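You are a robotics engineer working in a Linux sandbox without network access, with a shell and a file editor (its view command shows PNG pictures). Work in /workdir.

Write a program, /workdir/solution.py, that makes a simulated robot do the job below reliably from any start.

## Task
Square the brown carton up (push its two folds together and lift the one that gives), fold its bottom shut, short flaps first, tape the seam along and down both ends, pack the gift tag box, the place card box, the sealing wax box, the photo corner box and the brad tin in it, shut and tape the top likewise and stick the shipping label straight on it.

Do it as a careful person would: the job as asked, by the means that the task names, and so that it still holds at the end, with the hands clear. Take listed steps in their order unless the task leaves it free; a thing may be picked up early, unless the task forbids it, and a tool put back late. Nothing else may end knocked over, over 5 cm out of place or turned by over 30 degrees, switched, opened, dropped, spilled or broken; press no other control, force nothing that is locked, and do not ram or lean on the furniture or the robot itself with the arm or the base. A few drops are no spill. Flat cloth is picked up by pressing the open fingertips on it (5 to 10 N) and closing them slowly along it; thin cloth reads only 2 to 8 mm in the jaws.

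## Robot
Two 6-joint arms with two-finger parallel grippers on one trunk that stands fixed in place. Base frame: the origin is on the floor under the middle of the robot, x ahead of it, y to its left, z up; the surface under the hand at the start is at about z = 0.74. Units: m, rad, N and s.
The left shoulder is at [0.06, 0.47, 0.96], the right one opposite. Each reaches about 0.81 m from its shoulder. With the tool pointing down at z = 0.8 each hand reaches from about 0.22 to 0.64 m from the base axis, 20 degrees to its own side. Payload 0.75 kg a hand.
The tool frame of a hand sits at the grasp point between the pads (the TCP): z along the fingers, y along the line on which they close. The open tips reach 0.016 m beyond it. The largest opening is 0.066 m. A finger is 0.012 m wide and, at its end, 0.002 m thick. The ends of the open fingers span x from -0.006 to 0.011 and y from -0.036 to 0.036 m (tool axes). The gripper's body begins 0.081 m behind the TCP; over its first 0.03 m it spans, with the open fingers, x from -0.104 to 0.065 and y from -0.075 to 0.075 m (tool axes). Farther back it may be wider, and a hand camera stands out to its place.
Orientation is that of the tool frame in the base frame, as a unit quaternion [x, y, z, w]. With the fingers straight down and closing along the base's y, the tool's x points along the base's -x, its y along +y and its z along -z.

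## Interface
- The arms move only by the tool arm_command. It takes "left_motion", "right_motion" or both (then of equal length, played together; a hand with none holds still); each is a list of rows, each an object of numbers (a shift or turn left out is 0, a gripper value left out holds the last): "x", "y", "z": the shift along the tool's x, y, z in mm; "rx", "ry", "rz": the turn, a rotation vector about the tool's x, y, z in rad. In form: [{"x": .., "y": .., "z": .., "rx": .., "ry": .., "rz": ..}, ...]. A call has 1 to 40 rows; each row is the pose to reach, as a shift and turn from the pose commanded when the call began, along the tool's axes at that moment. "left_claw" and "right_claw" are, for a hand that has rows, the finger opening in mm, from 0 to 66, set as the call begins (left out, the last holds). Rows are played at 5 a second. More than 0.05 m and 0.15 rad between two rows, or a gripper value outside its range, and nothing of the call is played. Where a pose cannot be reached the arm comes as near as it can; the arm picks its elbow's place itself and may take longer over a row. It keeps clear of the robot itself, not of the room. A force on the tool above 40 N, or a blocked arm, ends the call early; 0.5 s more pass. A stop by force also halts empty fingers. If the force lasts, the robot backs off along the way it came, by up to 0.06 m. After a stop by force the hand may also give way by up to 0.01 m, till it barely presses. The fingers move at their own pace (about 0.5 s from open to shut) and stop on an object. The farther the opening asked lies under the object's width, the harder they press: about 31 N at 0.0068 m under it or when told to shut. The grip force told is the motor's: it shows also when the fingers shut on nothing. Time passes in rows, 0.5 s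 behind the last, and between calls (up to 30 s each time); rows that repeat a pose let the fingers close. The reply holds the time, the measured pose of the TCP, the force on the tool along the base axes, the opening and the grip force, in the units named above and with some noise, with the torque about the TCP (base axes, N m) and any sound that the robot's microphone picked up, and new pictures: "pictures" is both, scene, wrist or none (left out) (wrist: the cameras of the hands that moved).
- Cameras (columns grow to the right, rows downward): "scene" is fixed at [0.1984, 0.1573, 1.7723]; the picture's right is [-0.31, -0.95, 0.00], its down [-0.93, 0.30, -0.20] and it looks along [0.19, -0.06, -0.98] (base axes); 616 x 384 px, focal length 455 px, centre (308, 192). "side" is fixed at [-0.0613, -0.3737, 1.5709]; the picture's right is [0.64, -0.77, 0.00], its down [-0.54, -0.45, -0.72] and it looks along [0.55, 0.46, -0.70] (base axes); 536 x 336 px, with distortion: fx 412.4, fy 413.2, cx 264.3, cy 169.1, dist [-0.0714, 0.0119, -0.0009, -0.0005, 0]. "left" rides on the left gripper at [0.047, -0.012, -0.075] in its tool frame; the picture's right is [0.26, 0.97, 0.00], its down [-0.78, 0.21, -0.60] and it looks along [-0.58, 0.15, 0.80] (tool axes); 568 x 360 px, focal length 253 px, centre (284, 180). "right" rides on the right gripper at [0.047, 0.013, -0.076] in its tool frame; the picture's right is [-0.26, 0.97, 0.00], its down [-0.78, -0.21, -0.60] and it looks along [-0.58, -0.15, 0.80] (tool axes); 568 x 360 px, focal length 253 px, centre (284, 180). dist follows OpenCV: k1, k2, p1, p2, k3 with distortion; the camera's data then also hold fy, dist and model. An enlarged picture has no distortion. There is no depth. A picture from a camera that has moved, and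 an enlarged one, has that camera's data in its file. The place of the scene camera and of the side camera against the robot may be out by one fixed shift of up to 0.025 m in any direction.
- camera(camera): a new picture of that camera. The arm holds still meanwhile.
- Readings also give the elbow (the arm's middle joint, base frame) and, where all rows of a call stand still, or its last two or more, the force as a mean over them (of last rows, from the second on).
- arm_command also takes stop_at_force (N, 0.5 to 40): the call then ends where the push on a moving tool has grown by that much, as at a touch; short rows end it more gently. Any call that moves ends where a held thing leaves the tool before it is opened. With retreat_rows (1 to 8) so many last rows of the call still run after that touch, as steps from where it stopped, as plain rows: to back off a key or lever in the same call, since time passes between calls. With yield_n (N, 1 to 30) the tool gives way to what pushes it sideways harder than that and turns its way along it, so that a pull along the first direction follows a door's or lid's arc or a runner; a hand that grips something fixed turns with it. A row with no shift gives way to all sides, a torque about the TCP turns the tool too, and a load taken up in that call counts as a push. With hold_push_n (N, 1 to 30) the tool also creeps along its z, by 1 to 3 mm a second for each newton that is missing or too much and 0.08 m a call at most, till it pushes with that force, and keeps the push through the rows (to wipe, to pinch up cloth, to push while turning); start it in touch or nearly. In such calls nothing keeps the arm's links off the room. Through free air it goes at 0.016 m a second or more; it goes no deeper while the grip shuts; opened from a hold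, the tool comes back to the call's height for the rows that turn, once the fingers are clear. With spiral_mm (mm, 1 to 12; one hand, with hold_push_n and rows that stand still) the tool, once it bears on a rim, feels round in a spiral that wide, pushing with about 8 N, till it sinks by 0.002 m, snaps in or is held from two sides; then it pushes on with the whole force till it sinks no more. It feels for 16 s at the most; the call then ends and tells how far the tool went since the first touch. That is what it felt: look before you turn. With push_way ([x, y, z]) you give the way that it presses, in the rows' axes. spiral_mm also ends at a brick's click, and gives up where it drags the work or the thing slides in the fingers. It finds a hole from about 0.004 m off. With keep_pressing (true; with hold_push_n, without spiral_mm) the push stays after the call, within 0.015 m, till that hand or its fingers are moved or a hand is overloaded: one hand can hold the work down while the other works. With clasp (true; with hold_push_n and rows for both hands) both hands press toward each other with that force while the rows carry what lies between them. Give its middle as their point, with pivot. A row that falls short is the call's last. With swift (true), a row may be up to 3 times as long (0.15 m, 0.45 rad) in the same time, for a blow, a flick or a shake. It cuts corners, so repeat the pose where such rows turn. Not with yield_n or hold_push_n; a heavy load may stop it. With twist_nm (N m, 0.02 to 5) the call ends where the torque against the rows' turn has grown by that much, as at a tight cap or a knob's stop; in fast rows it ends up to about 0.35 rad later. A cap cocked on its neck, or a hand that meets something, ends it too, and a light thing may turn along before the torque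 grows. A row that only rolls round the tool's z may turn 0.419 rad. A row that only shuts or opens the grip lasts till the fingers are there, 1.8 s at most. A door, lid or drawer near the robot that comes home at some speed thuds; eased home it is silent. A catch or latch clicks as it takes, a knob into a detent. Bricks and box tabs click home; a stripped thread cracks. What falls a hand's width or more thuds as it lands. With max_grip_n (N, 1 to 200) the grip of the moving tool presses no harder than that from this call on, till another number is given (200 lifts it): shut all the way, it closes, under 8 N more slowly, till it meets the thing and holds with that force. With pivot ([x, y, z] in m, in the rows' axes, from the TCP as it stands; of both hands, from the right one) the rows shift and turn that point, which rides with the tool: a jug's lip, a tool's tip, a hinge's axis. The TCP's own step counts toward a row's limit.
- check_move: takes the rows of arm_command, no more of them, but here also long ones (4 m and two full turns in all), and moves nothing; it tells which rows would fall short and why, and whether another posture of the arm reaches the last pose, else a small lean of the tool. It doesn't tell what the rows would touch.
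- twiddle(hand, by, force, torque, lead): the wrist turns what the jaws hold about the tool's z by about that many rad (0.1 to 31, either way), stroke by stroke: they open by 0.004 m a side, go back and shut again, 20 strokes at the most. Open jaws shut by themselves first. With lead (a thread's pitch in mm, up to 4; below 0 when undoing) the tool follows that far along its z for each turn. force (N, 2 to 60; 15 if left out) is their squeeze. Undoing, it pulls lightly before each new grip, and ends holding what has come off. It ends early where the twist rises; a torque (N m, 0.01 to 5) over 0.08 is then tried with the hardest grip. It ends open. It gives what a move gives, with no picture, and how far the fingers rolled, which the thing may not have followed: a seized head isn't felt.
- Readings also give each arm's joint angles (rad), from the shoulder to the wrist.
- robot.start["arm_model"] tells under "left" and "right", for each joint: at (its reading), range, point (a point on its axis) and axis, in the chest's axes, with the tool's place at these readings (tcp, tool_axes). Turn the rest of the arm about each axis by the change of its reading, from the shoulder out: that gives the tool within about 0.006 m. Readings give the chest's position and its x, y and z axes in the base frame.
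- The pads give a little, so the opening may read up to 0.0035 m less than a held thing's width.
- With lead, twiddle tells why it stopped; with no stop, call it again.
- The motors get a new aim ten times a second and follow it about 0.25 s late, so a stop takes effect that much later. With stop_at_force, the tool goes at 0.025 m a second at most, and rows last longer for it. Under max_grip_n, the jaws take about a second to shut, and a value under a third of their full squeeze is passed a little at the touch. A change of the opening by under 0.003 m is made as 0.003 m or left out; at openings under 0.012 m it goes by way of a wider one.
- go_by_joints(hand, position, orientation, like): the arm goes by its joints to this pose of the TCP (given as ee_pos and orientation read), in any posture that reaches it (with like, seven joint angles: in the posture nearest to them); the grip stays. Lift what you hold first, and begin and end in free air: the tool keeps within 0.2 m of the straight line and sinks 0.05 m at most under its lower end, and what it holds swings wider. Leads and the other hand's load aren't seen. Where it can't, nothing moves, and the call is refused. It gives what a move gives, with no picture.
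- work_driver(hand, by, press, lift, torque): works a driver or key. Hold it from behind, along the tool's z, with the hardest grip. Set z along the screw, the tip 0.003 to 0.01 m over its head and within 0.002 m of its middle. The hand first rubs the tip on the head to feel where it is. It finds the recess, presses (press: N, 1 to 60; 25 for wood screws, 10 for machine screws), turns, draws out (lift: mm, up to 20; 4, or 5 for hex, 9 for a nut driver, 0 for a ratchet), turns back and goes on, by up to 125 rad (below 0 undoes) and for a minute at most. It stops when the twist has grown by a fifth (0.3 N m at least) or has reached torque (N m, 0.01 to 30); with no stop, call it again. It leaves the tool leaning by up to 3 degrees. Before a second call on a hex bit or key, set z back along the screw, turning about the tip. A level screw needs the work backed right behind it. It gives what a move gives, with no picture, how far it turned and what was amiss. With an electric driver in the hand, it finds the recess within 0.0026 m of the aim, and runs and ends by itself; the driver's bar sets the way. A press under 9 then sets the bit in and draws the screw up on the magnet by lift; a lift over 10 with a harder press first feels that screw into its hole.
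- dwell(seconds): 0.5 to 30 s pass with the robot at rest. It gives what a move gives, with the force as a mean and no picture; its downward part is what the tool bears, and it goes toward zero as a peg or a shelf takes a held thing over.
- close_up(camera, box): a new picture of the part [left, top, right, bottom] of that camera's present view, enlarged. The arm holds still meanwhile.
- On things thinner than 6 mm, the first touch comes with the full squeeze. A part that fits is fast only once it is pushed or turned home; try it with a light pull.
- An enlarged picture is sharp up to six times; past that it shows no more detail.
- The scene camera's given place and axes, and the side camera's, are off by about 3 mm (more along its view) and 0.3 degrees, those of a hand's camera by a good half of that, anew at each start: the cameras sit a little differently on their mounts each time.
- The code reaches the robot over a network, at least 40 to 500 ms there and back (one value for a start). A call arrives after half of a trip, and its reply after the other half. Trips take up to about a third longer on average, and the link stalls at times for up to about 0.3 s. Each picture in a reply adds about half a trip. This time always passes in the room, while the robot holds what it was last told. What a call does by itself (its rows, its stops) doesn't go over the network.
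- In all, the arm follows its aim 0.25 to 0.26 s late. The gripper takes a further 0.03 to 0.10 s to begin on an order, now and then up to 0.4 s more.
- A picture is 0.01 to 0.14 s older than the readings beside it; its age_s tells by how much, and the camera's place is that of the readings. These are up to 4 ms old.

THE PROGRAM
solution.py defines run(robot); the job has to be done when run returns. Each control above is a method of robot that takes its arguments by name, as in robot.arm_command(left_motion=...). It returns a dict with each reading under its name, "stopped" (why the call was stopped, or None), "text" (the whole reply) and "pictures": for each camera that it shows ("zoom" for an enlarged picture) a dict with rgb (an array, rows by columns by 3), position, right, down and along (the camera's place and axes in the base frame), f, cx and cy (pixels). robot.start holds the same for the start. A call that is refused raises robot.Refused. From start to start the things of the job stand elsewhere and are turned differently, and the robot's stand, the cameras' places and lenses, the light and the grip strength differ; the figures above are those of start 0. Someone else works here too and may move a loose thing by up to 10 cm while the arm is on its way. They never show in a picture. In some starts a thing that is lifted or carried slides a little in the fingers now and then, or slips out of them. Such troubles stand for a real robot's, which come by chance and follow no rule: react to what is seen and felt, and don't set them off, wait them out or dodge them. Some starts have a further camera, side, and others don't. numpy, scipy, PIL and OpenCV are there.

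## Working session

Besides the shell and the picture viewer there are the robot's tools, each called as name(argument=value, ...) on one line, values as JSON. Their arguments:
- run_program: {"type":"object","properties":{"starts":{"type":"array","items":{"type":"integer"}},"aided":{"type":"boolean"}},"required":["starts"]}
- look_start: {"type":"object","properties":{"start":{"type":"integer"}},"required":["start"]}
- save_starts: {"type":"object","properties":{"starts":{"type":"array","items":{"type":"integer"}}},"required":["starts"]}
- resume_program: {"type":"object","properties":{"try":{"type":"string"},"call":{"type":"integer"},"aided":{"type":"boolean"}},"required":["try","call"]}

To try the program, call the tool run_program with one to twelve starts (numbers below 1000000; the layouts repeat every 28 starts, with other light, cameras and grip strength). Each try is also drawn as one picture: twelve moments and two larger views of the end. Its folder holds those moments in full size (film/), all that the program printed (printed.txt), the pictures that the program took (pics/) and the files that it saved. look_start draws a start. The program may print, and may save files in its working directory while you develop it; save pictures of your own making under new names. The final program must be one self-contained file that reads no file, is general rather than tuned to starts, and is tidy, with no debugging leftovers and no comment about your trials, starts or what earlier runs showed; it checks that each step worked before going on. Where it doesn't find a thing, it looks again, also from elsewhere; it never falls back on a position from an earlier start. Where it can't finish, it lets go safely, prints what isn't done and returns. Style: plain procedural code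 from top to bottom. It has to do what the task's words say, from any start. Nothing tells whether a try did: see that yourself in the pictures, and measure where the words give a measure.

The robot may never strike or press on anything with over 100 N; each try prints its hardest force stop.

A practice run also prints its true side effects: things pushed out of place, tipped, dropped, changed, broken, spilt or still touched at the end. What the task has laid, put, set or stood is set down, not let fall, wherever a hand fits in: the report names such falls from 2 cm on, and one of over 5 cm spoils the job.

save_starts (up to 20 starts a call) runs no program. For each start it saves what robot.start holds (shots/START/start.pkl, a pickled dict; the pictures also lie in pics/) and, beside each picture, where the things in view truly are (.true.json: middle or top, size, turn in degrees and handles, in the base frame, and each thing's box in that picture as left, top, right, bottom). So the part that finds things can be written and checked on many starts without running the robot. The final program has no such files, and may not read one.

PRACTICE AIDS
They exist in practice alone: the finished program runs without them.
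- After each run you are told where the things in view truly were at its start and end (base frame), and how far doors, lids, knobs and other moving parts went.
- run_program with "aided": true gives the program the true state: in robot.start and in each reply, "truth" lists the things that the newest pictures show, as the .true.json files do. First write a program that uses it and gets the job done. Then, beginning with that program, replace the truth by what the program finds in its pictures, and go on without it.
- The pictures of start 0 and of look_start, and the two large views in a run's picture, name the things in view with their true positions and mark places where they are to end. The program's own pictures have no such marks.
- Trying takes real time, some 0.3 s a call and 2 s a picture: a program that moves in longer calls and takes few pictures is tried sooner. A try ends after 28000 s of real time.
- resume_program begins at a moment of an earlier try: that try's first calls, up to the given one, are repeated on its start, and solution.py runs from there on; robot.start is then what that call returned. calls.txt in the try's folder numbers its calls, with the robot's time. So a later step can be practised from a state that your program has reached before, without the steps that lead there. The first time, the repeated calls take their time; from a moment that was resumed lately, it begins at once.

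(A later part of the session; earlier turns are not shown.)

View /workdir/tmp/a.png

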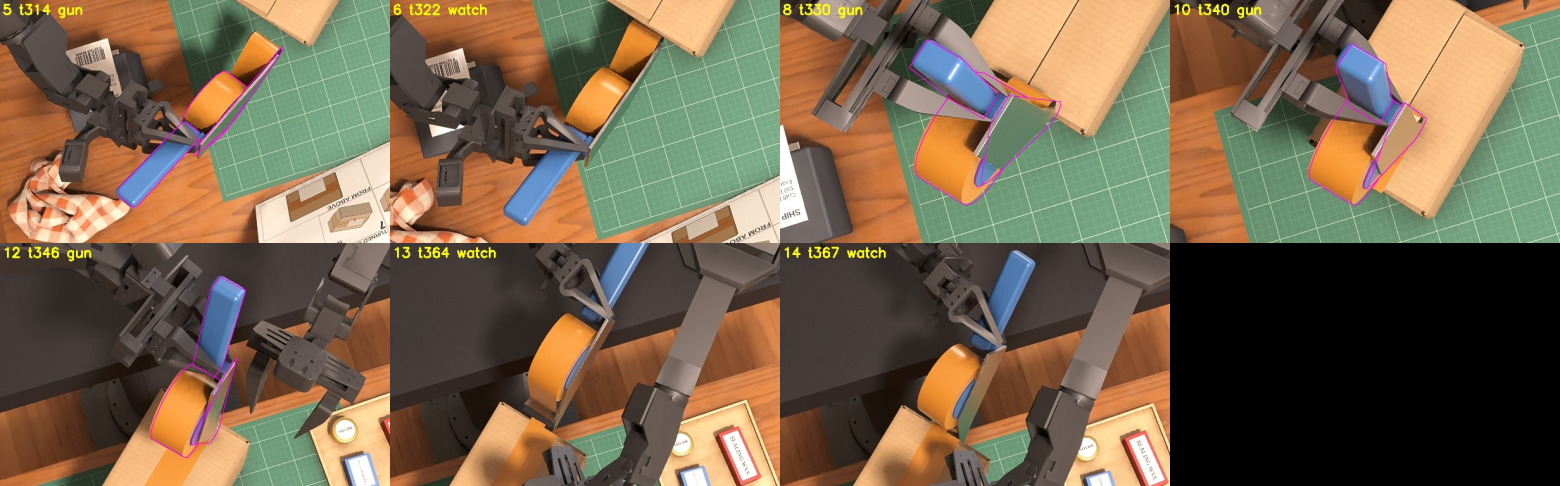

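```bash
cd /workdir; ls; wc -l src/*.py dev/*.py; cat mk; cat src/p1_core.py
```

```text
__pycache__
dev
mk
pics
runs
sh
shots
solution.py
src
start0
tmp
   195 src/p1_core.py
   334 src/p2_motion.py
   275 src/p3_camera.py
   291 src/p4_seeing.py
   203 src/p5_carton.py
    95 src/p6_flaps.py
   292 src/p7_taping.py
    16 src/p9_run.py
   100 dev/dbg.py
    27 dev/e1.py
    27 dev/e2.py
    48 dev/grid.py
    26 dev/lay.py
   274 dev/lib.py
    93 dev/lib0.py
    12 dev/mont.py
    46 dev/off.py
    77 dev/steps.py
    24 dev/vis.py
  2455 total
#!/bin/bash
# ./mk final | ./mk [try stage] [until]   (dev build)
cd /workdir
if [ "$1" = final ]; then cat src/p*.py > solution.py
else cat src/p*.py dev/dbg.py > solution.py; [ -f tmp/extra.py ] && cat tmp/extra.py >> solution.py; echo "RESUME = ('$1', '$2'); UNTIL = '$3'" >> solution.py
 [ -n "$2" ] && grep "MARK $2 " runs/$1/log.txt; fi
python3 -m py_compile solution.py && python3 -m pyflakes solution.py 2>/dev/null | grep -v "imported but unused\|redefinition" | head; true
"""Square a carton up, tape its bottom, pack it, tape its top and label it, with two arms."""
import cv2
import numpy as np
from scipy import ndimage
from scipy.optimize import minimize
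from scipy.spatial.transform import Rotation


class Failed(Exception):
    """A step could not be done as planned."""


# ------------------------------------------------------------------ geometry

X, Y, Z = np.eye(3)
DEG = np.pi / 180
TABLE = 0.74


def unit(v):
    return np.asarray(v, float) / np.linalg.norm(v)


def rot(axis, angle):
    """The turn about a unit axis."""
    x, y, z = axis
    K = np.array([[0, -z, y], [z, 0, -x], [-y, x, 0]])
    return np.eye(3) + np.sin(angle) * K + (1 - np.cos(angle)) * K @ K


def turn_by(v):
    return Rotation.from_rotvec(v).as_matrix()


def turn_of(R):
    return Rotation.from_matrix(R).as_rotvec()


def frame(z, x):
    """Axes with this z, and with x as near as can be to the given one."""
    z = unit(z)
    x = unit(x - z * (z @ x))
    return np.c_[x, np.cross(z, x), z]


def pose(p, R=np.eye(3)):
    T = np.eye(4)
    T[:3, :3], T[:3, 3] = R, p
    return T


def inverse(T):
    return pose(-T[:3, :3].T @ T[:3, 3], T[:3, :3].T)


def apply(T, points):
    return np.asarray(points, float) @ T[:3, :3].T + T[:3, 3]


def shifted(T, d):
    return pose(T[:3, 3] + d, T[:3, :3])


def between(A, B, t):
    return pose(A[:3, 3] + t * (B[:3, 3] - A[:3, 3]), A[:3, :3] @ turn_by(t * turn_of(A[:3, :3].T @ B[:3, :3])))


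def gap(A, B):
    """Distance and angle between two poses."""
    return np.linalg.norm(B[:3, 3] - A[:3, 3]), np.arccos(np.clip((np.sum(A[:3, :3] * B[:3, :3]) - 1) / 2, -1, 1))


def heading(degrees):
    return np.array([np.cos(degrees * DEG), np.sin(degrees * DEG), 0])


def bearing(v):
    return np.arctan2(v[1], v[0]) / DEG


def wrap(value, period):
    return (value + period / 2) % period - period / 2


def placed(spot, z=0.0):
    """The frame of a thing that stands at spot = (x, y, turn in degrees)."""
    return pose([spot[0], spot[1], z], rot(Z, spot[2] * DEG))


def tool(azimuth, tilt, roll=0):
    """Tool axes: the fingers lean by tilt from straight down toward azimuth; with no roll they close level."""
    return rot(Z, azimuth * DEG) @ rot(Y, np.pi - tilt * DEG) @ rot(Z, roll * DEG)


def tip(p, R):
    """The tool pose that puts the fingertips at p."""
    return pose(p - 0.016 * R[:, 2], R)


def touch(p, R):
    """The tool pose that puts the shut fingertips over p, with their lowest corner at its height."""
    return tip(p - (corners((-0.004, 0.008), (-0.002, 0.002), (0,)) @ R[2]).min() * Z, R)


def corners(x, y, z):
    return np.array([[a, b, c] for a in x for b in y for c in z], float)


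def shell(x, y, z, step=0.02):
    """Points all over the faces of a box."""
    grid = corners(*[np.linspace(a, b, int(np.ceil((b - a) / step)) + 1) for a, b in (x, y, z)])
    return grid[np.isin(grid[:, 0], x) | np.isin(grid[:, 1], y) | np.isin(grid[:, 2], z)]


# ------------------------------------------------------------------ kinematics

SIDE = {'left': 1, 'right': -1}
SHOULDER = {hand: np.array([0.06, 0.47 * side, 0.96]) for hand, side in SIDE.items()}
UPPER, FORE, HAND, UPRIGHT = 0.3058, 0.3, 0.1998, 1.3748
LIMITS = np.array([[-3.054, 3.054], [-1.815, 1.221], [0.035, 3.106], [-3.054, 3.054], [-1.832, 2.199], [-3.054, 3.054]])
FLANGE = rot(Y, np.pi / 2)
MOUNT = {hand: np.eye(4) for hand in SIDE}      # how each arm truly stands against its drawing


def links(hand, q):
    """A point on each joint's axis, the axes, and the tool's pose, as the robot itself reckons them."""
    m, shoulder = -SIDE[hand], SHOULDER[hand]
    A = rot(Z, m * q[0])
    elbow = shoulder + A @ rot(Y, q[1] - UPRIGHT)[:, 0] * UPPER
    B = A @ rot(Y, q[1] + q[2] - np.pi / 2)
    wrist = elbow + B[:, 0] * FORE
    C = B @ rot(X, m * q[3]) @ rot(Y, q[4])
    R = C @ rot(X, m * q[5]) @ FLANGE
    points = np.array([shoulder, shoulder, elbow, wrist, wrist, wrist])
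    axes = np.array([m * Z, A[:, 1], A[:, 1], m * B[:, 0], C[:, 1], m * C[:, 0]])
    return points, axes, pose(wrist + R[:, 2] * HAND, R)


def nominal(hand, q):
    return links(hand, q)[2]


def forward(hand, q):
    return MOUNT[hand] @ nominal(hand, q)


def wrist_of(T):
    return T[:3, 3] - T[:3, 2] * HAND


def postures(hand, T):
    """Both sets of joint angles that give this pose; none where it is out of reach."""
    m, T = -SIDE[hand], inverse(MOUNT[hand]) @ T
    d = wrist_of(T) - SHOULDER[hand]
    r = np.linalg.norm(d)
    if not 0.05 < r < UPPER + FORE - 0.001:
        return []
    yaw, rise = np.arctan2(d[1], d[0]), np.arcsin(d[2] / r)
    lift = UPRIGHT - rise - np.arccos((UPPER ** 2 + r * r - FORE ** 2) / (2 * UPPER * r))
    bend = np.pi / 2 - rise + np.arccos((FORE ** 2 + r * r - UPPER ** 2) / (2 * FORE * r)) - lift
    M = (rot(Z, yaw) @ rot(Y, lift + bend - np.pi / 2)).T @ T[:3, :3] @ FLANGE.T
    pitch = np.arccos(np.clip(M[0, 0], -1, 1))
    return [np.array([m * yaw, lift, bend, m * np.arctan2(s * M[1, 0], -s * M[2, 0]), s * pitch,
                      m * np.arctan2(s * M[0, 1], s * M[0, 2])]) for s in (1, -1)]


def nearest(hand, T, near):
    """The joint angles for this pose that follow on from near."""
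    found = postures(hand, T)
    if not found:
        raise Failed(f'the {hand} hand cannot reach {np.round(T[:3, 3], 2)}')
    for q in found:
        q[[3, 5]] = near[[3, 5]] + wrap(q - near, 2 * np.pi)[[3, 5]]
    return min(found, key=lambda q: np.abs(q - near).sum())


def slack(q):
    """How far the joints are from their ends."""
    return min((q - LIMITS[:, 0]).min(), (LIMITS[:, 1] - q).min())


def hand_points(hand, opening):
    """Points on the outside of a hand, in its tool frame: rail, two cameras, motor, wrist and fingers."""
    y = -0.012 * SIDE[hand]
    parts = [shell((-0.022, 0.022), (-0.075, 0.075), (-0.1, -0.072), 0.03),
             shell((0.036, 0.062), (y - 0.018, y + 0.018), (-0.09, -0.066), 0.04),
             shell((-0.098, -0.065), (-0.022, 0.022), (-0.135, -0.098), 0.04),
             shell((-0.122, -0.098), (-0.022, 0.022), (-0.135, -0.115), 0.05),
             shell((-0.07, 0.036), (-0.03, 0.03), (-0.15, -0.113), 0.04),
             shell((-0.035, 0.035), (-0.035, 0.035), (-0.235, -0.15), 0.04)]
    for z in (0.0, -0.015, -0.03, -0.046, -0.06):
        t = min(1, (0.016 - z) / 0.062)
        outer = opening / 2 + 0.002 + 0.023 * t
        parts.append(corners((-0.004 - 0.023 * t, 0.008 + 0.019 * t), (-outer, outer), (z,)))
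    return np.vstack(parts)
```

```bash
cd /workdir; cat src/p2_motion.py
```

```text
# ------------------------------------------------------------------ the arms

STATE = {}      # the robot, its newest readings and the scene camera
ARM = {}        # for each hand: calibration, aim, command and what it bears
BLOCKS = {}     # for each thing, the boxes that the hands keep clear of

HOME = np.array([-0.85, -0.3, 2.0, 0.0, 1.25, 0.0])
STIFFNESS = np.array([110, 106, 150, 30, 60, 20.])
# A joint's lag in degrees: constant, per N m of weight, friction, and friction per N m.
LAG = np.array([[0.05, 0, 0.15, 0], [0.2, 0.1, 0.5, 0.068], [0.15, 0.025, 0.4, 0.016],
                [0, 0.2, 0.2, 0], [0, 0.2, 0.22, 0], [0, 0, 0.25, 0]])
LAG_SPREAD = np.array([[0.1, 0, 0.05, 0], [0.2, 0.06, 0.1, 0.015], [0.2, 0.04, 0.1, 0.01],
                       [0.15, 0.2, 0.08, 0], [0.15, 0.2, 0.08, 0], [0.2, 0, 0.1, 0]])
FINGERTIP = np.array([0, 0, 0.016])
NO_FORCE = (FINGERTIP, np.zeros(3))


def call(control, **arguments):
    reply = getattr(STATE['robot'], control)(**arguments)
    STATE['readings'].update(reply)
    return reply


def joints(hand):
    return np.delete(STATE['readings'][hand + '_joint angles'], 2)


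def width(hand):
    return STATE['readings'][hand + '_width']


def actual(hand):
    """Where the tool truly is: the joint readings, put right by the calibration."""
    return forward(hand, joints(hand) + ARM[hand]['offset'])


def aim(hand):
    return forward(hand, ARM[hand]['q'])


def begin(robot):
    STATE.update(robot=robot, readings=dict(robot.start))
    for hand in SIDE:
        q = joints(hand)
        ARM[hand] = dict(offset=np.zeros(6), q=q, way=np.zeros(6), bias=np.zeros(6), lag=LAG.copy(), seen=[],
                         command=nominal(hand, q), load=NO_FORCE, push=NO_FORCE, held=np.zeros((0, 3)), opening=0.066)
    BLOCKS['table'] = [((0.9, 0, 0), 0.8, 2.0, TABLE)]
    BLOCKS['trunk'] = [((-0.2, 0, 0), 0.37, 0.62, 0.833)] + [((*s[:2], 0), 0.075, 0.075, 1.0) for s in SHOULDER.values()]


def distance(points, spot, a, b, top):
    """The least distance of the points from a box that stands at a spot, with this half length, half width and top."""
    p = (points - [spot[0], spot[1], top]) @ rot(Z, spot[2] * DEG)
    d = np.c_[np.abs(p[:, 0]) - a, np.abs(p[:, 1]) - b, p[:, 2]]
    return (np.linalg.norm(np.maximum(d, 0), axis=1) + np.minimum(d.max(1), 0)).min()


def clearance(points, skip=()):
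    """The least distance of the points from the known things."""
    return min(distance(points, *box) for name, boxes in BLOCKS.items() if name not in skip for box in boxes)


def room(hand, poses, opening=None, skip=()):
    """The least clearance of a hand, with what it holds, over these poses."""
    points = np.vstack([hand_points(hand, ARM[hand]['opening'] if opening is None else opening), ARM[hand]['held']])
    return clearance(np.vstack([apply(T, points) for T in poses]), skip)


def torques(hand, q):
    """The joint torques from the arm's own weight, and those from what the hand bears and pushes."""
    points, axes, T = links(hand, q)

    def of(p, force):
        return np.einsum('ij,ij->i', np.cross(p - points, force), axes)

    own = (of(points[0] + 0.7 * (points[2] - points[0]), -7.8 * Z) * [1, 1, 0, 0, 0, 0]
           + of((points[2] + points[3]) / 2, -10.9 * Z) * [1, 1, 1, 0, 0, 0] + of(apply(T, [-0.013, 0, -0.115]), -11 * Z))
    return own, sum(of(apply(T, p), -force) for p, force in (ARM[hand]['load'], ARM[hand]['push']))


def lag_terms(hand):
    arm = ARM[hand]
    own, outer = torques(hand, arm['q'])
    return np.c_[np.ones(6), own, -arm['way'], -arm['way'] * np.abs(own + outer)], outer / STIFFNESS


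def command_for(hand, q):
    """Take q as the new aim and give the joint angles to ask for, allowing for sag, friction and pushing."""
    arm = ARM[hand]
    arm['way'] = np.clip(arm['way'] + (q - arm['q']) / (0.25 * DEG), -1, 1)
    arm['q'] = q
    terms, give = lag_terms(hand)
    return q - arm['offset'] - (terms * arm['lag']).sum(1) * DEG - give + arm['bias']


def learn_lag(hand, before, asked):
    """Refit the lag of the joints that have just made a free move."""
    arm = ARM[hand]
    if arm['push'][1].any():
        return
    q = joints(hand)
    terms, give = lag_terms(hand)
    error = (q - asked - give) / DEG
    usable = (np.abs(q - before) > 0.7 * DEG) & (np.abs(arm['way']) > 0.99) & (np.abs(error - (terms * arm['lag']).sum(1)) < 1.5)
    usable[[3, 5]] &= abs(q[4]) > 0.3
    arm['seen'] = arm['seen'][-99:] + [(terms * usable[:, None], error * usable)]
    weight = 4 * 0.97 ** np.arange(len(arm['seen']))[::-1]
    for j in range(6):
        A = np.array([t[j] for t, _ in arm['seen']])
        left = (np.array([e[j] for _, e in arm['seen']]) - A @ LAG[j]) * weight
        A = A * LAG_SPREAD[j] * weight[:, None]
        arm['lag'][j] = LAG[j] + LAG_SPREAD[j] * np.linalg.solve(A.T @ A + np.eye(4), A.T @ left)


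def push(hand, force, at=FINGERTIP):
    """From the next move on, the hand presses with this force at this point of the tool."""
    ARM[hand]['push'] = (np.asarray(at, float), np.asarray(force, float))


def hop(hand, q):
    """Go to these joint angles in one move by the joints."""
    arm = ARM[hand]
    kept, before = dict(arm), joints(hand)
    arm['bias'] = np.zeros(6)
    asked = np.clip(command_for(hand, q), LIMITS[:, 0] + 0.01, LIMITS[:, 1] - 0.01)
    T = nominal(hand, asked)
    try:
        reply = call('go_by_joints', hand=hand, position=T[:3, 3].tolist(), like=np.insert(asked, 2, 0).tolist(),
                     orientation=Rotation.from_matrix(T[:3, :3]).as_quat().tolist())
    except STATE['robot'].Refused:
        arm.update(kept)
        if np.abs(q - arm['q']).max() < 0.3:
            raise Failed(f'the {hand} arm found no way') from None
        hop(hand, (arm['q'] + q) / 2)
        return hop(hand, q)
    arm['command'] = T
    if reply['stopped']:
        halted(hand)
        if 'held thing' not in reply['stopped']:
            raise Failed(reply['stopped'])
        return hop(hand, q)
    learn_lag(hand, before, asked)


def halted(hand):
    """After a stop, the aim is where the arm has come to."""
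    q = joints(hand)
    ARM[hand].update(q=q + ARM[hand]['offset'], way=np.zeros(6), command=nominal(hand, q))


def travel(hand, goal, skip=()):
    """Go to these joint angles through free air, raising the arm on the way as far as it needs."""
    start = ARM[hand]['q']
    ways = []
    for lift in (0, 0.15, 0.3, 0.5, 0.7):
        up = np.array([0, lift, 0, 0, 0, 0])
        stops = [start, start - up, goal - up, goal] if lift else [start, goal]
        path = np.vstack([np.linspace(a, b, int(np.abs(b - a).max() / 0.08) + 2) for a, b in zip(stops, stops[1:])])
        free = room(hand, [forward(hand, q) for q in path], skip=skip)
        ways.append((free - 0.01 * lift, stops))
        if free > min(0.04, room(hand, [aim(hand), forward(hand, goal)], skip=skip) - 0.004):
            break
    stops = max(ways, key=lambda way: way[0])[1]
    for a, b in zip(stops, stops[1:]):
        for q in np.linspace(a, b, int(np.abs(b - a).max() / 1.8) + 2)[1:]:
            hop(hand, q)


def play(paths, hold=0, **options):
    """Follow joint paths of equal length by rows, with one hand or both."""
    paths = {hand: list(path) + [path[-1]] * hold for hand, path in paths.items()}
    before = {hand: joints(hand) for hand in paths}
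    rows = {hand: [ARM[hand]['command']] for hand in paths}
    count = len(next(iter(paths.values())))
    for i in range(count):
        asked = {hand: command_for(hand, path[i]) for hand, path in paths.items()}
        ends = {hand: nominal(hand, q) for hand, q in asked.items()}
        n = 1 + int(max(np.max(np.divide(gap(rows[hand][-1], T), (0.048, 0.145))) for hand, T in ends.items()))
        for hand, T in ends.items():
            rows[hand] += [between(rows[hand][-1], T, (k + 1) / n) for k in range(n)]
    for first in range(1, len(next(iter(rows.values()))), 40):
        motions = {}
        for hand in paths:
            steps = [inverse(ARM[hand]['command']) @ T for T in rows[hand][first:first + 40]]
            motions[hand + '_motion'] = [dict(zip(('x', 'y', 'z', 'rx', 'ry', 'rz'),
                                                  np.r_[1000 * D[:3, 3], turn_of(D[:3, :3])].tolist())) for D in steps]
        reply = call('arm_command', **motions, **options)
        for hand in paths:
            ARM[hand]['command'] = rows[hand][first:first + 40][-1]
        STATE['sounds'] = STATE.get('sounds', '') + ' '.join(s for s in reply['text'].split('\n') if s.startswith('heard'))
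        if reply['stopped'] or 'short by' in reply['text']:
            return carry_on(paths, reply['stopped'], options)
    for hand in paths:
        learn_lag(hand, before[hand], asked[hand])


def carry_on(paths, stopped, options):
    """After a call has ended early: give up if a hand met something, else take up the paths again."""
    for hand in paths:
        halted(hand)
    if stopped and 'held thing' not in stopped:
        for hand in paths:
            push(hand, np.zeros(3))
            hop(hand, ARM[hand]['q'])
        raise Failed(stopped)
    apart = sum(np.array([np.add(*gap(aim(hand), forward(hand, q))) for q in path]) for hand, path in paths.items())
    nearest_row = min(int(np.argmin(apart)) + 1, len(apart) - 1)
    for hand, path in paths.items():
        hop(hand, path[nearest_row])
    if nearest_row + 1 < len(apart):
        play({hand: path[nearest_row + 1:] for hand, path in paths.items()}, **options)


def trace(starts, ways, step=0.03, turn=0.1):
    """Joint paths, in time with each other, along straight lines through the poses of each hand."""
    count = max(len(way) for way in ways.values())
    ways = {hand: [forward(hand, starts[hand])] + list(way) + [way[-1]] * (count - len(way)) for hand, way in ways.items()}
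    paths = {hand: [starts[hand]] for hand in ways}
    for i in range(count):
        n = 1 + int(max(np.max(np.divide(gap(way[i], way[i + 1]), (step, turn))) for way in ways.values()) - 1e-3)
        for hand, way in ways.items():
            for k in range(n):
                paths[hand].append(nearest(hand, between(way[i], way[i + 1], (k + 1) / n), paths[hand][-1]))
    return {hand: np.array(path[1:]) for hand, path in paths.items()}


def go(step=0.03, turn=0.1, hold=0, **ways):
    """Move the named hands along straight lines to a pose, or through a list of poses."""
    ways = {hand: [way] if isinstance(way, np.ndarray) else way for hand, way in ways.items()}
    paths = trace({hand: ARM[hand]['q'] for hand in ways}, ways, step, turn)
    for hand, path in paths.items():
        if min(slack(q - ARM[hand]['offset']) for q in path) < 0:
            raise Failed(f'a joint of the {hand} arm would come to its end')
    play(paths, hold)


def together(stations):
    """Turn a list of {hand: pose} into {hand: list of poses}."""
    return {hand: [station[hand] for station in stations] for hand in stations[0]}


def ease(hand, way):
    """The best posture to begin this way in, and how well the arm gets through it: below 0, it doesn't."""
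    stretch = 6 * (0.598 - max(np.linalg.norm(wrist_of(T) - SHOULDER[hand]) for T in way))
    options = []
    for start in postures(hand, way[0]):
        try:
            path = trace({hand: start}, {hand: way}, 0.06, 0.25)[hand]
        except Failed:
            break
        score = min(min(slack(q - ARM[hand]['offset']) for q in path) - 0.04, np.abs(path[:, 4]).min() - 0.15, stretch, 0.25)
        options.append((score - 0.003 * np.abs(start - ARM[hand]['q']).max(), start))
    return max(options, key=lambda option: option[0], default=(min(stretch, -0.04), None))


def spare(hand, way, opening=None, skip=()):
    """How much a hand has to spare on this way, in its joints and in room: below 0, it doesn't get through."""
    return min(ease(hand, way)[0], 8 * room(hand, way, opening, skip))


def choose(hand, ways, opening=None, skip=(), enough=0.08):
    """The first of these ways that the hand has enough to spare on, else the best of them."""
    rated = []
    for way in ways:
        rated.append((spare(hand, way, opening, skip), way))
        if rated[-1][0] >= enough:
            break
    return max(rated, key=lambda option: option[0])[1]


def best_plan(margins, starts, steps):
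    """The values that leave the most to spare in all the margins, searched from the best of the starts."""
    def tightness(x):
        return np.log(np.exp(-np.clip(margins(x), -2, 2) / 0.02).sum())

    start = np.array(min(starts, key=tightness), float)
    simplex = start + np.vstack([np.zeros(len(steps)), np.diag(steps)])
    return minimize(tightness, start, method='Nelder-Mead', options=dict(initial_simplex=simplex, maxfev=25 * len(steps))).x


def approach(hand, way, opening=None, skip=()):
    """Travel to the first of these poses, in a posture from which the others can be reached."""
    start = ease(hand, way)[1]
    if start is None:
        raise Failed(f'the {hand} hand cannot reach {np.round(way[0][:3, 3], 2)}')
    travel(hand, start, skip)
    if opening is not None:
        jaws(**{hand: opening})


def settle(*hands):
    """Take out what is left between aim and actual place."""
    for _ in range(3):
        off = [hand for hand in hands if gap(actual(hand), aim(hand))[0] > 0.0015]
        if not off:
            return
        for hand in off:
            arm = ARM[hand]
            error = arm['q'] - joints(hand) - arm['offset']
            error = np.clip(error, -DEG, DEG) * (np.abs(error) > 0.1 * DEG)
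            arm['bias'] = arm['bias'] + error
            arm['way'] = np.where(error != 0, np.sign(error), arm['way'])
        play({hand: [ARM[hand]['q']] for hand in off})


def let_down(step, **goals):
    """Come down to these poses; the last few millimetres by the shoulders alone, which stop the most exactly."""
    levers = {hand: np.linalg.norm((T[:3, 3] - SHOULDER[hand])[:2]) for hand, T in goals.items()}
    for hand, lever in levers.items():
        ARM[hand]['bias'] = ARM[hand]['bias'] - np.eye(6)[1] * 0.003 / lever
    go(step, **goals)
    for _ in range(3):
        over = {hand: (apply(actual(hand), FINGERTIP) - apply(T, FINGERTIP))[2] for hand, T in goals.items()}
        high = [hand for hand in goals if over[hand] > 0.0006]
        if not high:
            return
        for hand in high:
            ARM[hand]['bias'] = ARM[hand]['bias'] + np.eye(6)[1] * min(over[hand], 0.005) / levers[hand]
        play({hand: [ARM[hand]['q']] for hand in high})


def jaws(**openings):
    """Set the named hands' openings, in m."""
    for hand, opening in openings.items():
        ARM[hand]['opening'] = opening
    play({hand: [ARM[hand]['q']] for hand in openings}, 2, **{hand + '_claw': 1000 * w for hand, w in openings.items()})


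def park(*hands):
    for hand in hands or SIDE:
        if np.abs(ARM[hand]['q'] - HOME).max() > 0.01:
            travel(hand, HOME)
```

```bash
cd /workdir; cat src/p7_taping.py src/p9_run.py
```

```text
# ------------------------------------------------------------------ the tape gun

# The gun's frame sits in its roller: x runs up the handle, y toward the roll and z along the roller.
GUN = {}        # how it sits in the hand, and where it lay
GUN_GRIP = inverse(tip(np.array([0.18, 0.033, 0.026]), frame(Z, -X)))
GUN_BODY = np.vstack([disc(0, 0, 0.0125, (-0.029, 0.029)), disc(0.106, 0.06, 0.053, (-0.029, 0.022)),
                      corners((0.2, 0.25, 0.297), (0.022, 0.044), (-0.012, 0.012))])
GUN_WEIGHT, GUN_CENTRE, SHOULDER_TORQUE = 4.2, np.array([0.133, 0.045, 0]), 15.0
# With the forearm level, the wrist swings from the posture that picks the gun up to the one that tapes.
CARRY = np.array([[0.38, 0.22, 1.44, 1.57, bend, -1.57] for bend in (1.5, 0.45, -0.45)])
# The roller's way, as (along the seam, over the top, lean of the handle).
TO_WALL = [(-0.18, 0.04, -15), (-0.15, -0.01, -56), (-0.143, -0.039, -56), (-0.135, -0.036, -56)]
UP_WALL = [(-0.126, -0.035, -56), (-0.126, 0.035, -56)]
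TO_TOP = [(-0.11, 0.035, 5), (-0.11, 0.0125, 5)]
ALONG_TOP = [(-0.03, 0.0125, 5), (0.06, 0.0125, 10), (0.095, 0.0125, 20), (0.112, 0.0125, 25)]
ROUND_END = [(0.13, 0.012, 35), (0.135, -0.002, 64), (0.131, -0.007, 64)]
DOWN_WALL = [(0.126, -0.007, 64), (0.098, -0.018, 64)]
TEAR_OFF = [(0.14, -0.045, 50), (0.15, -0.05, 25), (0.17, -0.05, 10), (0.2, 0, 10), (0.15, 0.09, 10), (0.02, 0.09, 0)]


def rolling(spot, stations, grip=GUN_GRIP):
    """The tool poses that put the gun's roller at these stations."""
    a, n = heading(spot[2]), heading(spot[2] - 90)
    return [pose(on_top(spot, along - 0.003, 0, up), frame(n, Z * np.cos(lean * DEG) + a * np.sin(lean * DEG))) @ inverse(grip)
            for along, up, lean in stations]


def gun_grasp(spot):
    return placed(spot, GUN_MIDDLE) @ pose([0.106, -0.06, 0], np.diag([-1, 1, -1])) @ inverse(GUN_GRIP)


def first_hold(spot):
    return tip(on_top(spot, 0.04, 0, 0.002), tool(spot[2] + 180, 45))


def second_hold(spot):
    return tip(on_top(spot, -0.03, 0.05, 0.003), tool(spot[2] + 136, 45))


def gun_spare(path, skip):
    """How much the right arm has to spare on this joint path with the gun in its hand: in joints, strength and room."""
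    poses = [forward('right', q) for q in path]
    strain = 0
    for q, T in zip(path, poses):
        lever = apply(T @ GUN_GRIP, GUN_CENTRE) - SHOULDER['right']
        strain = max(strain, abs(torques('right', q)[0][1]) + GUN_WEIGHT * lever @ heading(q[0] / DEG))
    body = np.vstack([apply(T @ GUN_GRIP, GUN_BODY) for T in poses])
    return [min(slack(q - ARM['right']['offset']) for q in path) - 0.04, np.abs(path[:, 4]).min() - 0.15, 0.1 * (SHOULDER_TORQUE - strain),
            8 * room('right', poses, 0.022, skip), 8 * clearance(body, skip + ('table',))]


def taping_path(spot):
    way = rolling(spot, TO_WALL + UP_WALL + TO_TOP + ALONG_TOP + ROUND_END + DOWN_WALL + TEAR_OFF)
    path = [min(postures('right', T), key=lambda q: q[4], default=None) for T in way]
    return None if any(q is None for q in path) else np.array(path)


def taping_spare(spot):
    """What there is to spare in all the steps that are done with the carton at this spot."""
    path = taping_path(spot)
    if path is None:
        return [-1]
    skip = ('carton',)
    grasping = apply(gun_grasp(SPOT['tape gun']), hand_points('right', 0.05))
    return (gun_spare(path, ('carton', 'tape gun')) + [4 * floor_room(spot) - 0.06, 2 * (spot[0] - STATE['mat'][0] + 0.18)]
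            + [5 * distance(grasping, spot, LENGTH / 2, BREADTH / 2, 1) - 0.03]
            + [max(spare(hand, way[:2] + way[-3:], 0.066, skip) for way in crease_ways(spot, hand)[::2]) for hand in SIDE]
            + [spare(hand, long_flap_way(spot, hand, (95,)), 0, skip) for hand in SIDE]
            + [spare('left', [T], 0.066, skip) for T in (first_hold(spot), second_hold(spot), drag_way([spot])[1])])


def plan_taping():
    """Choose where the carton is shut and taped."""
    starts = [(x, y, turn) for x in (0.35, 0.38, 0.41) for y in (-0.07, -0.03, 0.01, 0.05) for turn in (135, 145)]
    PLACE['taping'] = best_plan(taping_spare, starts, [0.02, 0.02, 6])


def raising(spot, askew, pull, sideways, turn):
    """The right hand takes the lying gun's handle and stands the gun up while its front end rests on the table."""
    lying = gun_grasp(spot)
    way = []
    for t in np.linspace(0, 1, 14):
        R = rot(Z, (askew + turn * t * t) * DEG) @ rot(heading(spot[2] + 90 - sideways), 66 * t * DEG) @ lying[:3, :3]
        low = (apply(GUN_GRIP, GUN_BODY) @ R[2]).min()
        way.append(pose(np.r_[lying[:2, 3] - pull * t * heading(spot[2])[:2], TABLE - 0.001 - 0.005 * t - low], R))
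    return [shifted(way[0], 0.08 * Z)] + way + [shifted(way[-1], 0.07 * Z)]


def plan_raising(spot):
    """The right arm's joint path from over the lying gun to where the gun hangs from the hand."""
    def path_of(x, step=1.0):
        way = raising(spot, *x)
        start = nearest('right', way[0], np.array([0.4, 0.4, 1.8, 0, 1, -2.7]))
        return [start] + [trace({'right': nearest('right', a, start)}, {'right': [b]}, step, 1)['right'] for a, b in zip(way, way[1:])]

    def margins(x):
        try:
            path = np.vstack(path_of(x))
        except Failed:
            return [-1]
        path = np.vstack([path, np.linspace(path[-1], CARRY[0], 6)])
        return gun_spare(path, ('tape gun',)) + [0.2 - 0.006 * abs(x[0]), 0.4 - 2 * x[1]]

    starts = [(askew, pull, 20, turn) for askew in (0, -12) for pull in (0.04, 0.08, 0.12) for turn in (-15, -35)]
    return path_of(best_plan(margins, starts, [5, 0.02, 12, 12]), 0.015)


def bear(weight):
    """The right arm takes over so much of the gun's weight."""
    grip = gripped(GUN['seat'])
    ARM['right']['load'] = (apply(grip, GUN_CENTRE) * (weight == GUN_WEIGHT), weight * Z)
    ARM['right']['held'] = apply(grip, GUN_BODY) if weight else np.zeros((0, 3))


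def gripped(x):
    """The gun's frame in the hand's, if it has pitched and twisted by x[:2] degrees and slid by x[2:] mm."""
    return pose([x[2] / 1000, 0, x[3] / 1000], rot(Z, x[1] * DEG) @ rot(Y, -x[0] * DEG)) @ GUN_GRIP


def gun_parts(picture, T):
    """The blue handle and hub, the orange roll and the shiny side plate, which may show any colour; nearer ones last."""
    eye = apply(inverse(T), picture['pose'][:3, 3])
    handle = np.vstack([corners((0.172, 0.29), (0.022, 0.044), (-0.0145, 0.0145)), corners((0.167, 0.294), (0.026, 0.04), (-0.01, 0.01))])
    parts = [(2, disc(0.106, 0.06, 0.053, (-0.024, 0.024))), (1, disc(0.106, 0.06, 0.035, (0.024 * np.sign(eye[2]),)))]
    parts.insert(2 * int(eye[0] > 0.16), (1, handle))
    if eye[2] > 0.027:
        parts.append((3, np.vstack([disc(0, 0, 0.015, (0.027,)), disc(0.106, 0.06, 0.03, (0.027,)), corners((0.19,), (0.02, 0.046), (0.027,))])))
    return [(number, apply(T, points)) for number, points in parts]


def fit_grip(pictures, T, guess):
    clues = [[clue(picture, names) for names in ('blue', 'orange wood')] for picture in pictures]
    for picture, fields in zip(pictures, clues):
        image = paint(picture, gun_parts(picture, T @ gripped(guess)))
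        for number, weight in enumerate((1, 0.4)):
            fields[number] = fields[number] * weight / (np.count_nonzero(image == number + 1) + 2000)

    def score(x):
        seen = sum(agreement(picture, gun_parts(picture, T @ gripped(x)), fields)[0] for picture, fields in zip(pictures, clues))
        return seen - 0.002 * np.sum(((x - [guess[0], 0, guess[2], guess[3]]) / [15, 1.5, 10, 4]) ** 2)

    x = max((climb(score, guess + [pitch, 0, 0, 0], [4, 1, 4, 2], 2) for pitch in (0, 10)), key=score)
    x = minimize(lambda y: -score(y), x, method='Nelder-Mead', options=dict(initial_simplex=x + 2 * np.eye(5, 4), maxfev=150)).x
    return x, score(x)


def see_grip():
    """See how the gun sits in the hand."""
    T = actual('right')
    if not 0.012 < width('right') < 0.032:
        raise Failed('the tape gun has left the hand')
    GUN['seat'] = fit_grip([take('right'), look_at(apply(T @ gripped(GUN['seat']), GUN_BODY), 0.04)], T, GUN['seat'])[0] * [1, 0, 1, 1]
    bear(GUN_WEIGHT)


def pick_gun():
    for _ in range(5):
        look_for('tape gun')
        over, down, *up, away = plan_raising(SPOT['tape gun'])
        travel('right', over)
        jaws(right=0.05)
        if still_in_view('tape gun', 'right'):
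            play({'right': down})
            settle('right')
            jaws(right=0)
            if 0.018 < width('right') < 0.027:
                break
            jaws(right=0.05)
            play({'right': np.vstack([down[::-1], over])})
        park('right')
    else:
        raise Failed('the tape gun could not be picked up')
    GUN.update(seat=np.array([5., 0, 2, 1]), place=SPOT['tape gun'])
    del BLOCKS['tape gun']
    bear(3)
    play({'right': np.vstack(up)})
    bear(GUN_WEIGHT)
    play({'right': away})
    for q in CARRY:
        hop('right', q)


def put_gun_back():
    over, down, *up, away = plan_raising(GUN['place'])
    travel('right', CARRY[2])
    for q in CARRY[1], CARRY[0], away[-1]:
        hop('right', q)
    play({'right': away[::-1]})
    bear(3)
    play({'right': np.vstack([down[-1], *up])[::-1]})
    bear(0)
    jaws(right=0.05)
    play({'right': np.vstack([down[::-1], over])})
    remember('tape gun', GUN['place'])
    park('right')


# ------------------------------------------------------------------ taping

def press(hand, T, force):
    """Come down on the carton at this pose and stay there, pressing."""
    go(0.015, **{hand: shifted(T, 0.018 * Z)})
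    push(hand, -Z)
    go(0.01, **{hand: T})
    push(hand, -force * Z)
    go(hold=2, **{hand: T})


def roll(stations, step, force=(0, 0, 0)):
    """Take the gun's roller through these stations, pressing with this force."""
    grip = gripped(GUN['seat'])
    push('right', force, grip[:3, 3])
    go(step, right=rolling(SPOT['carton'], stations, grip))


def run_tape():
    """One strip: up the far end, along the seam and down the near end, while the left hand holds the carton."""
    for _ in range(3):
        approach('left', [shifted(first_hold(SPOT['carton']), up * Z) for up in (0.1, 0)], 0.066)
        if still_there():
            break
    spot, a = SPOT['carton'], heading(SPOT['carton'][2])
    press('left', first_hold(spot), 10)
    expect_carton(STATE['stance'], spot, [90] * 4)
    travel('right', taping_path(spot)[0])
    roll(TO_WALL[:2], 0.03)
    see_grip()
    roll(TO_WALL[2:], 0.008)
    settle('right')
    for force in (3, 4, 5):
        roll(UP_WALL[:1], 0.004, force * a)
    watch()
    roll(UP_WALL[1:], 0.005, 4.5 * a)
    roll(TO_TOP[:1], 0.01)
    see_grip()
    roll(TO_TOP[1:], 0.005)
    roll(ALONG_TOP[:1], 0.008, -6 * Z)
    rise('left', by=0.03)
    go(left=shifted(first_hold(spot), 0.08 * (a + Z) + 0.1 * heading(spot[2] - 90)))
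    see_grip()
    roll(ALONG_TOP[1:2], 0.008, -6 * Z)
    roll(ALONG_TOP[2:3], 0.008, -5 * Z)
    see_grip()
    hold = second_hold(spot)
    approach('left', [shifted(hold, 0.05 * Z + 0.04 * heading(spot[2] - 90)), hold], 0)
    press('left', hold, 12)
    roll(ALONG_TOP[3:], 0.004, -5 * Z)
    roll(ROUND_END, 0.008)
    settle('right')
    watch()
    roll(np.linspace(*DOWN_WALL, 9), 0.01, -3 * a)
    watch()
    roll(TEAR_OFF[:1], 0.006)
    roll(TEAR_OFF[1:], 0.015)
    travel('right', CARRY[2])
    rise('left', by=0.06)
    park('left')


def taped_share(picture, places):
    """At what share of these places, each (along, up), the tape shows: it is much less blue than the card beside it."""
    blue = colours(picture)[1]

    def tone(acrosses):
        return np.array([sample(picture, blue, [on_top(SPOT['carton'], along, across, up) for across in acrosses], np.nan) for along, up in places])

    return np.mean(np.median(tone((-0.007, -0.004, 0.004, 0.007)), 1) < np.median(tone((-0.055, -0.045, 0.045, 0.055)), 1) - 0.17)


def end_taped(hand):
    """Look at the end wall on this hand's side."""
    spot, side = SPOT['carton'], SIDE[hand]
    views = [[tip(on_top(spot, side * (0.16 - 0.0003 * turn), -0.0007 * turn, 0.03), tool(spot[2] + 90 + side * (90 + turn), tilt))]
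             for turn in (0, 25, 50) for tilt in (25, 10)]
    approach(hand, choose(hand, views, 0.066), 0.066)
    picture = take(hand)
    park(hand)
    return taped_share(picture, [(side * LENGTH / 2, up) for up in np.arange(-0.032, -0.007, 0.004)]) > 0.8


def tape_seam():
    for _ in range(3):
        pick_gun()
        run_tape()
        put_gun_back()
        spot = see_carton()
        top = taped_share(look_at(around(spot, 0.13, 0.91), 0), [(along, 0) for along in np.arange(-0.1, 0.101, 0.01)])
        if all([top > 0.9, end_taped('left'), end_taped('right')]):
            return
    raise Failed('the tape does not hold')


# ------------------------------------------------------------------ the job

STEPS = [(calibrate, 'calibrating'), (look_round, 'finding the things'), (square_up, 'squaring the carton up'),
         (stand_on_top, 'standing it on its top'), (fold_shut, 'folding its bottom shut'), (tape_seam, 'taping its bottom')]


def run(robot):
    begin(robot)
    for number, (step, _) in enumerate(STEPS):
        try:
            step()
        except (Failed, robot.Refused) as why:
            print(f'Stopped: {why}. Not done: ' + ', '.join(name for _, name in STEPS[number:]))
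            return
```

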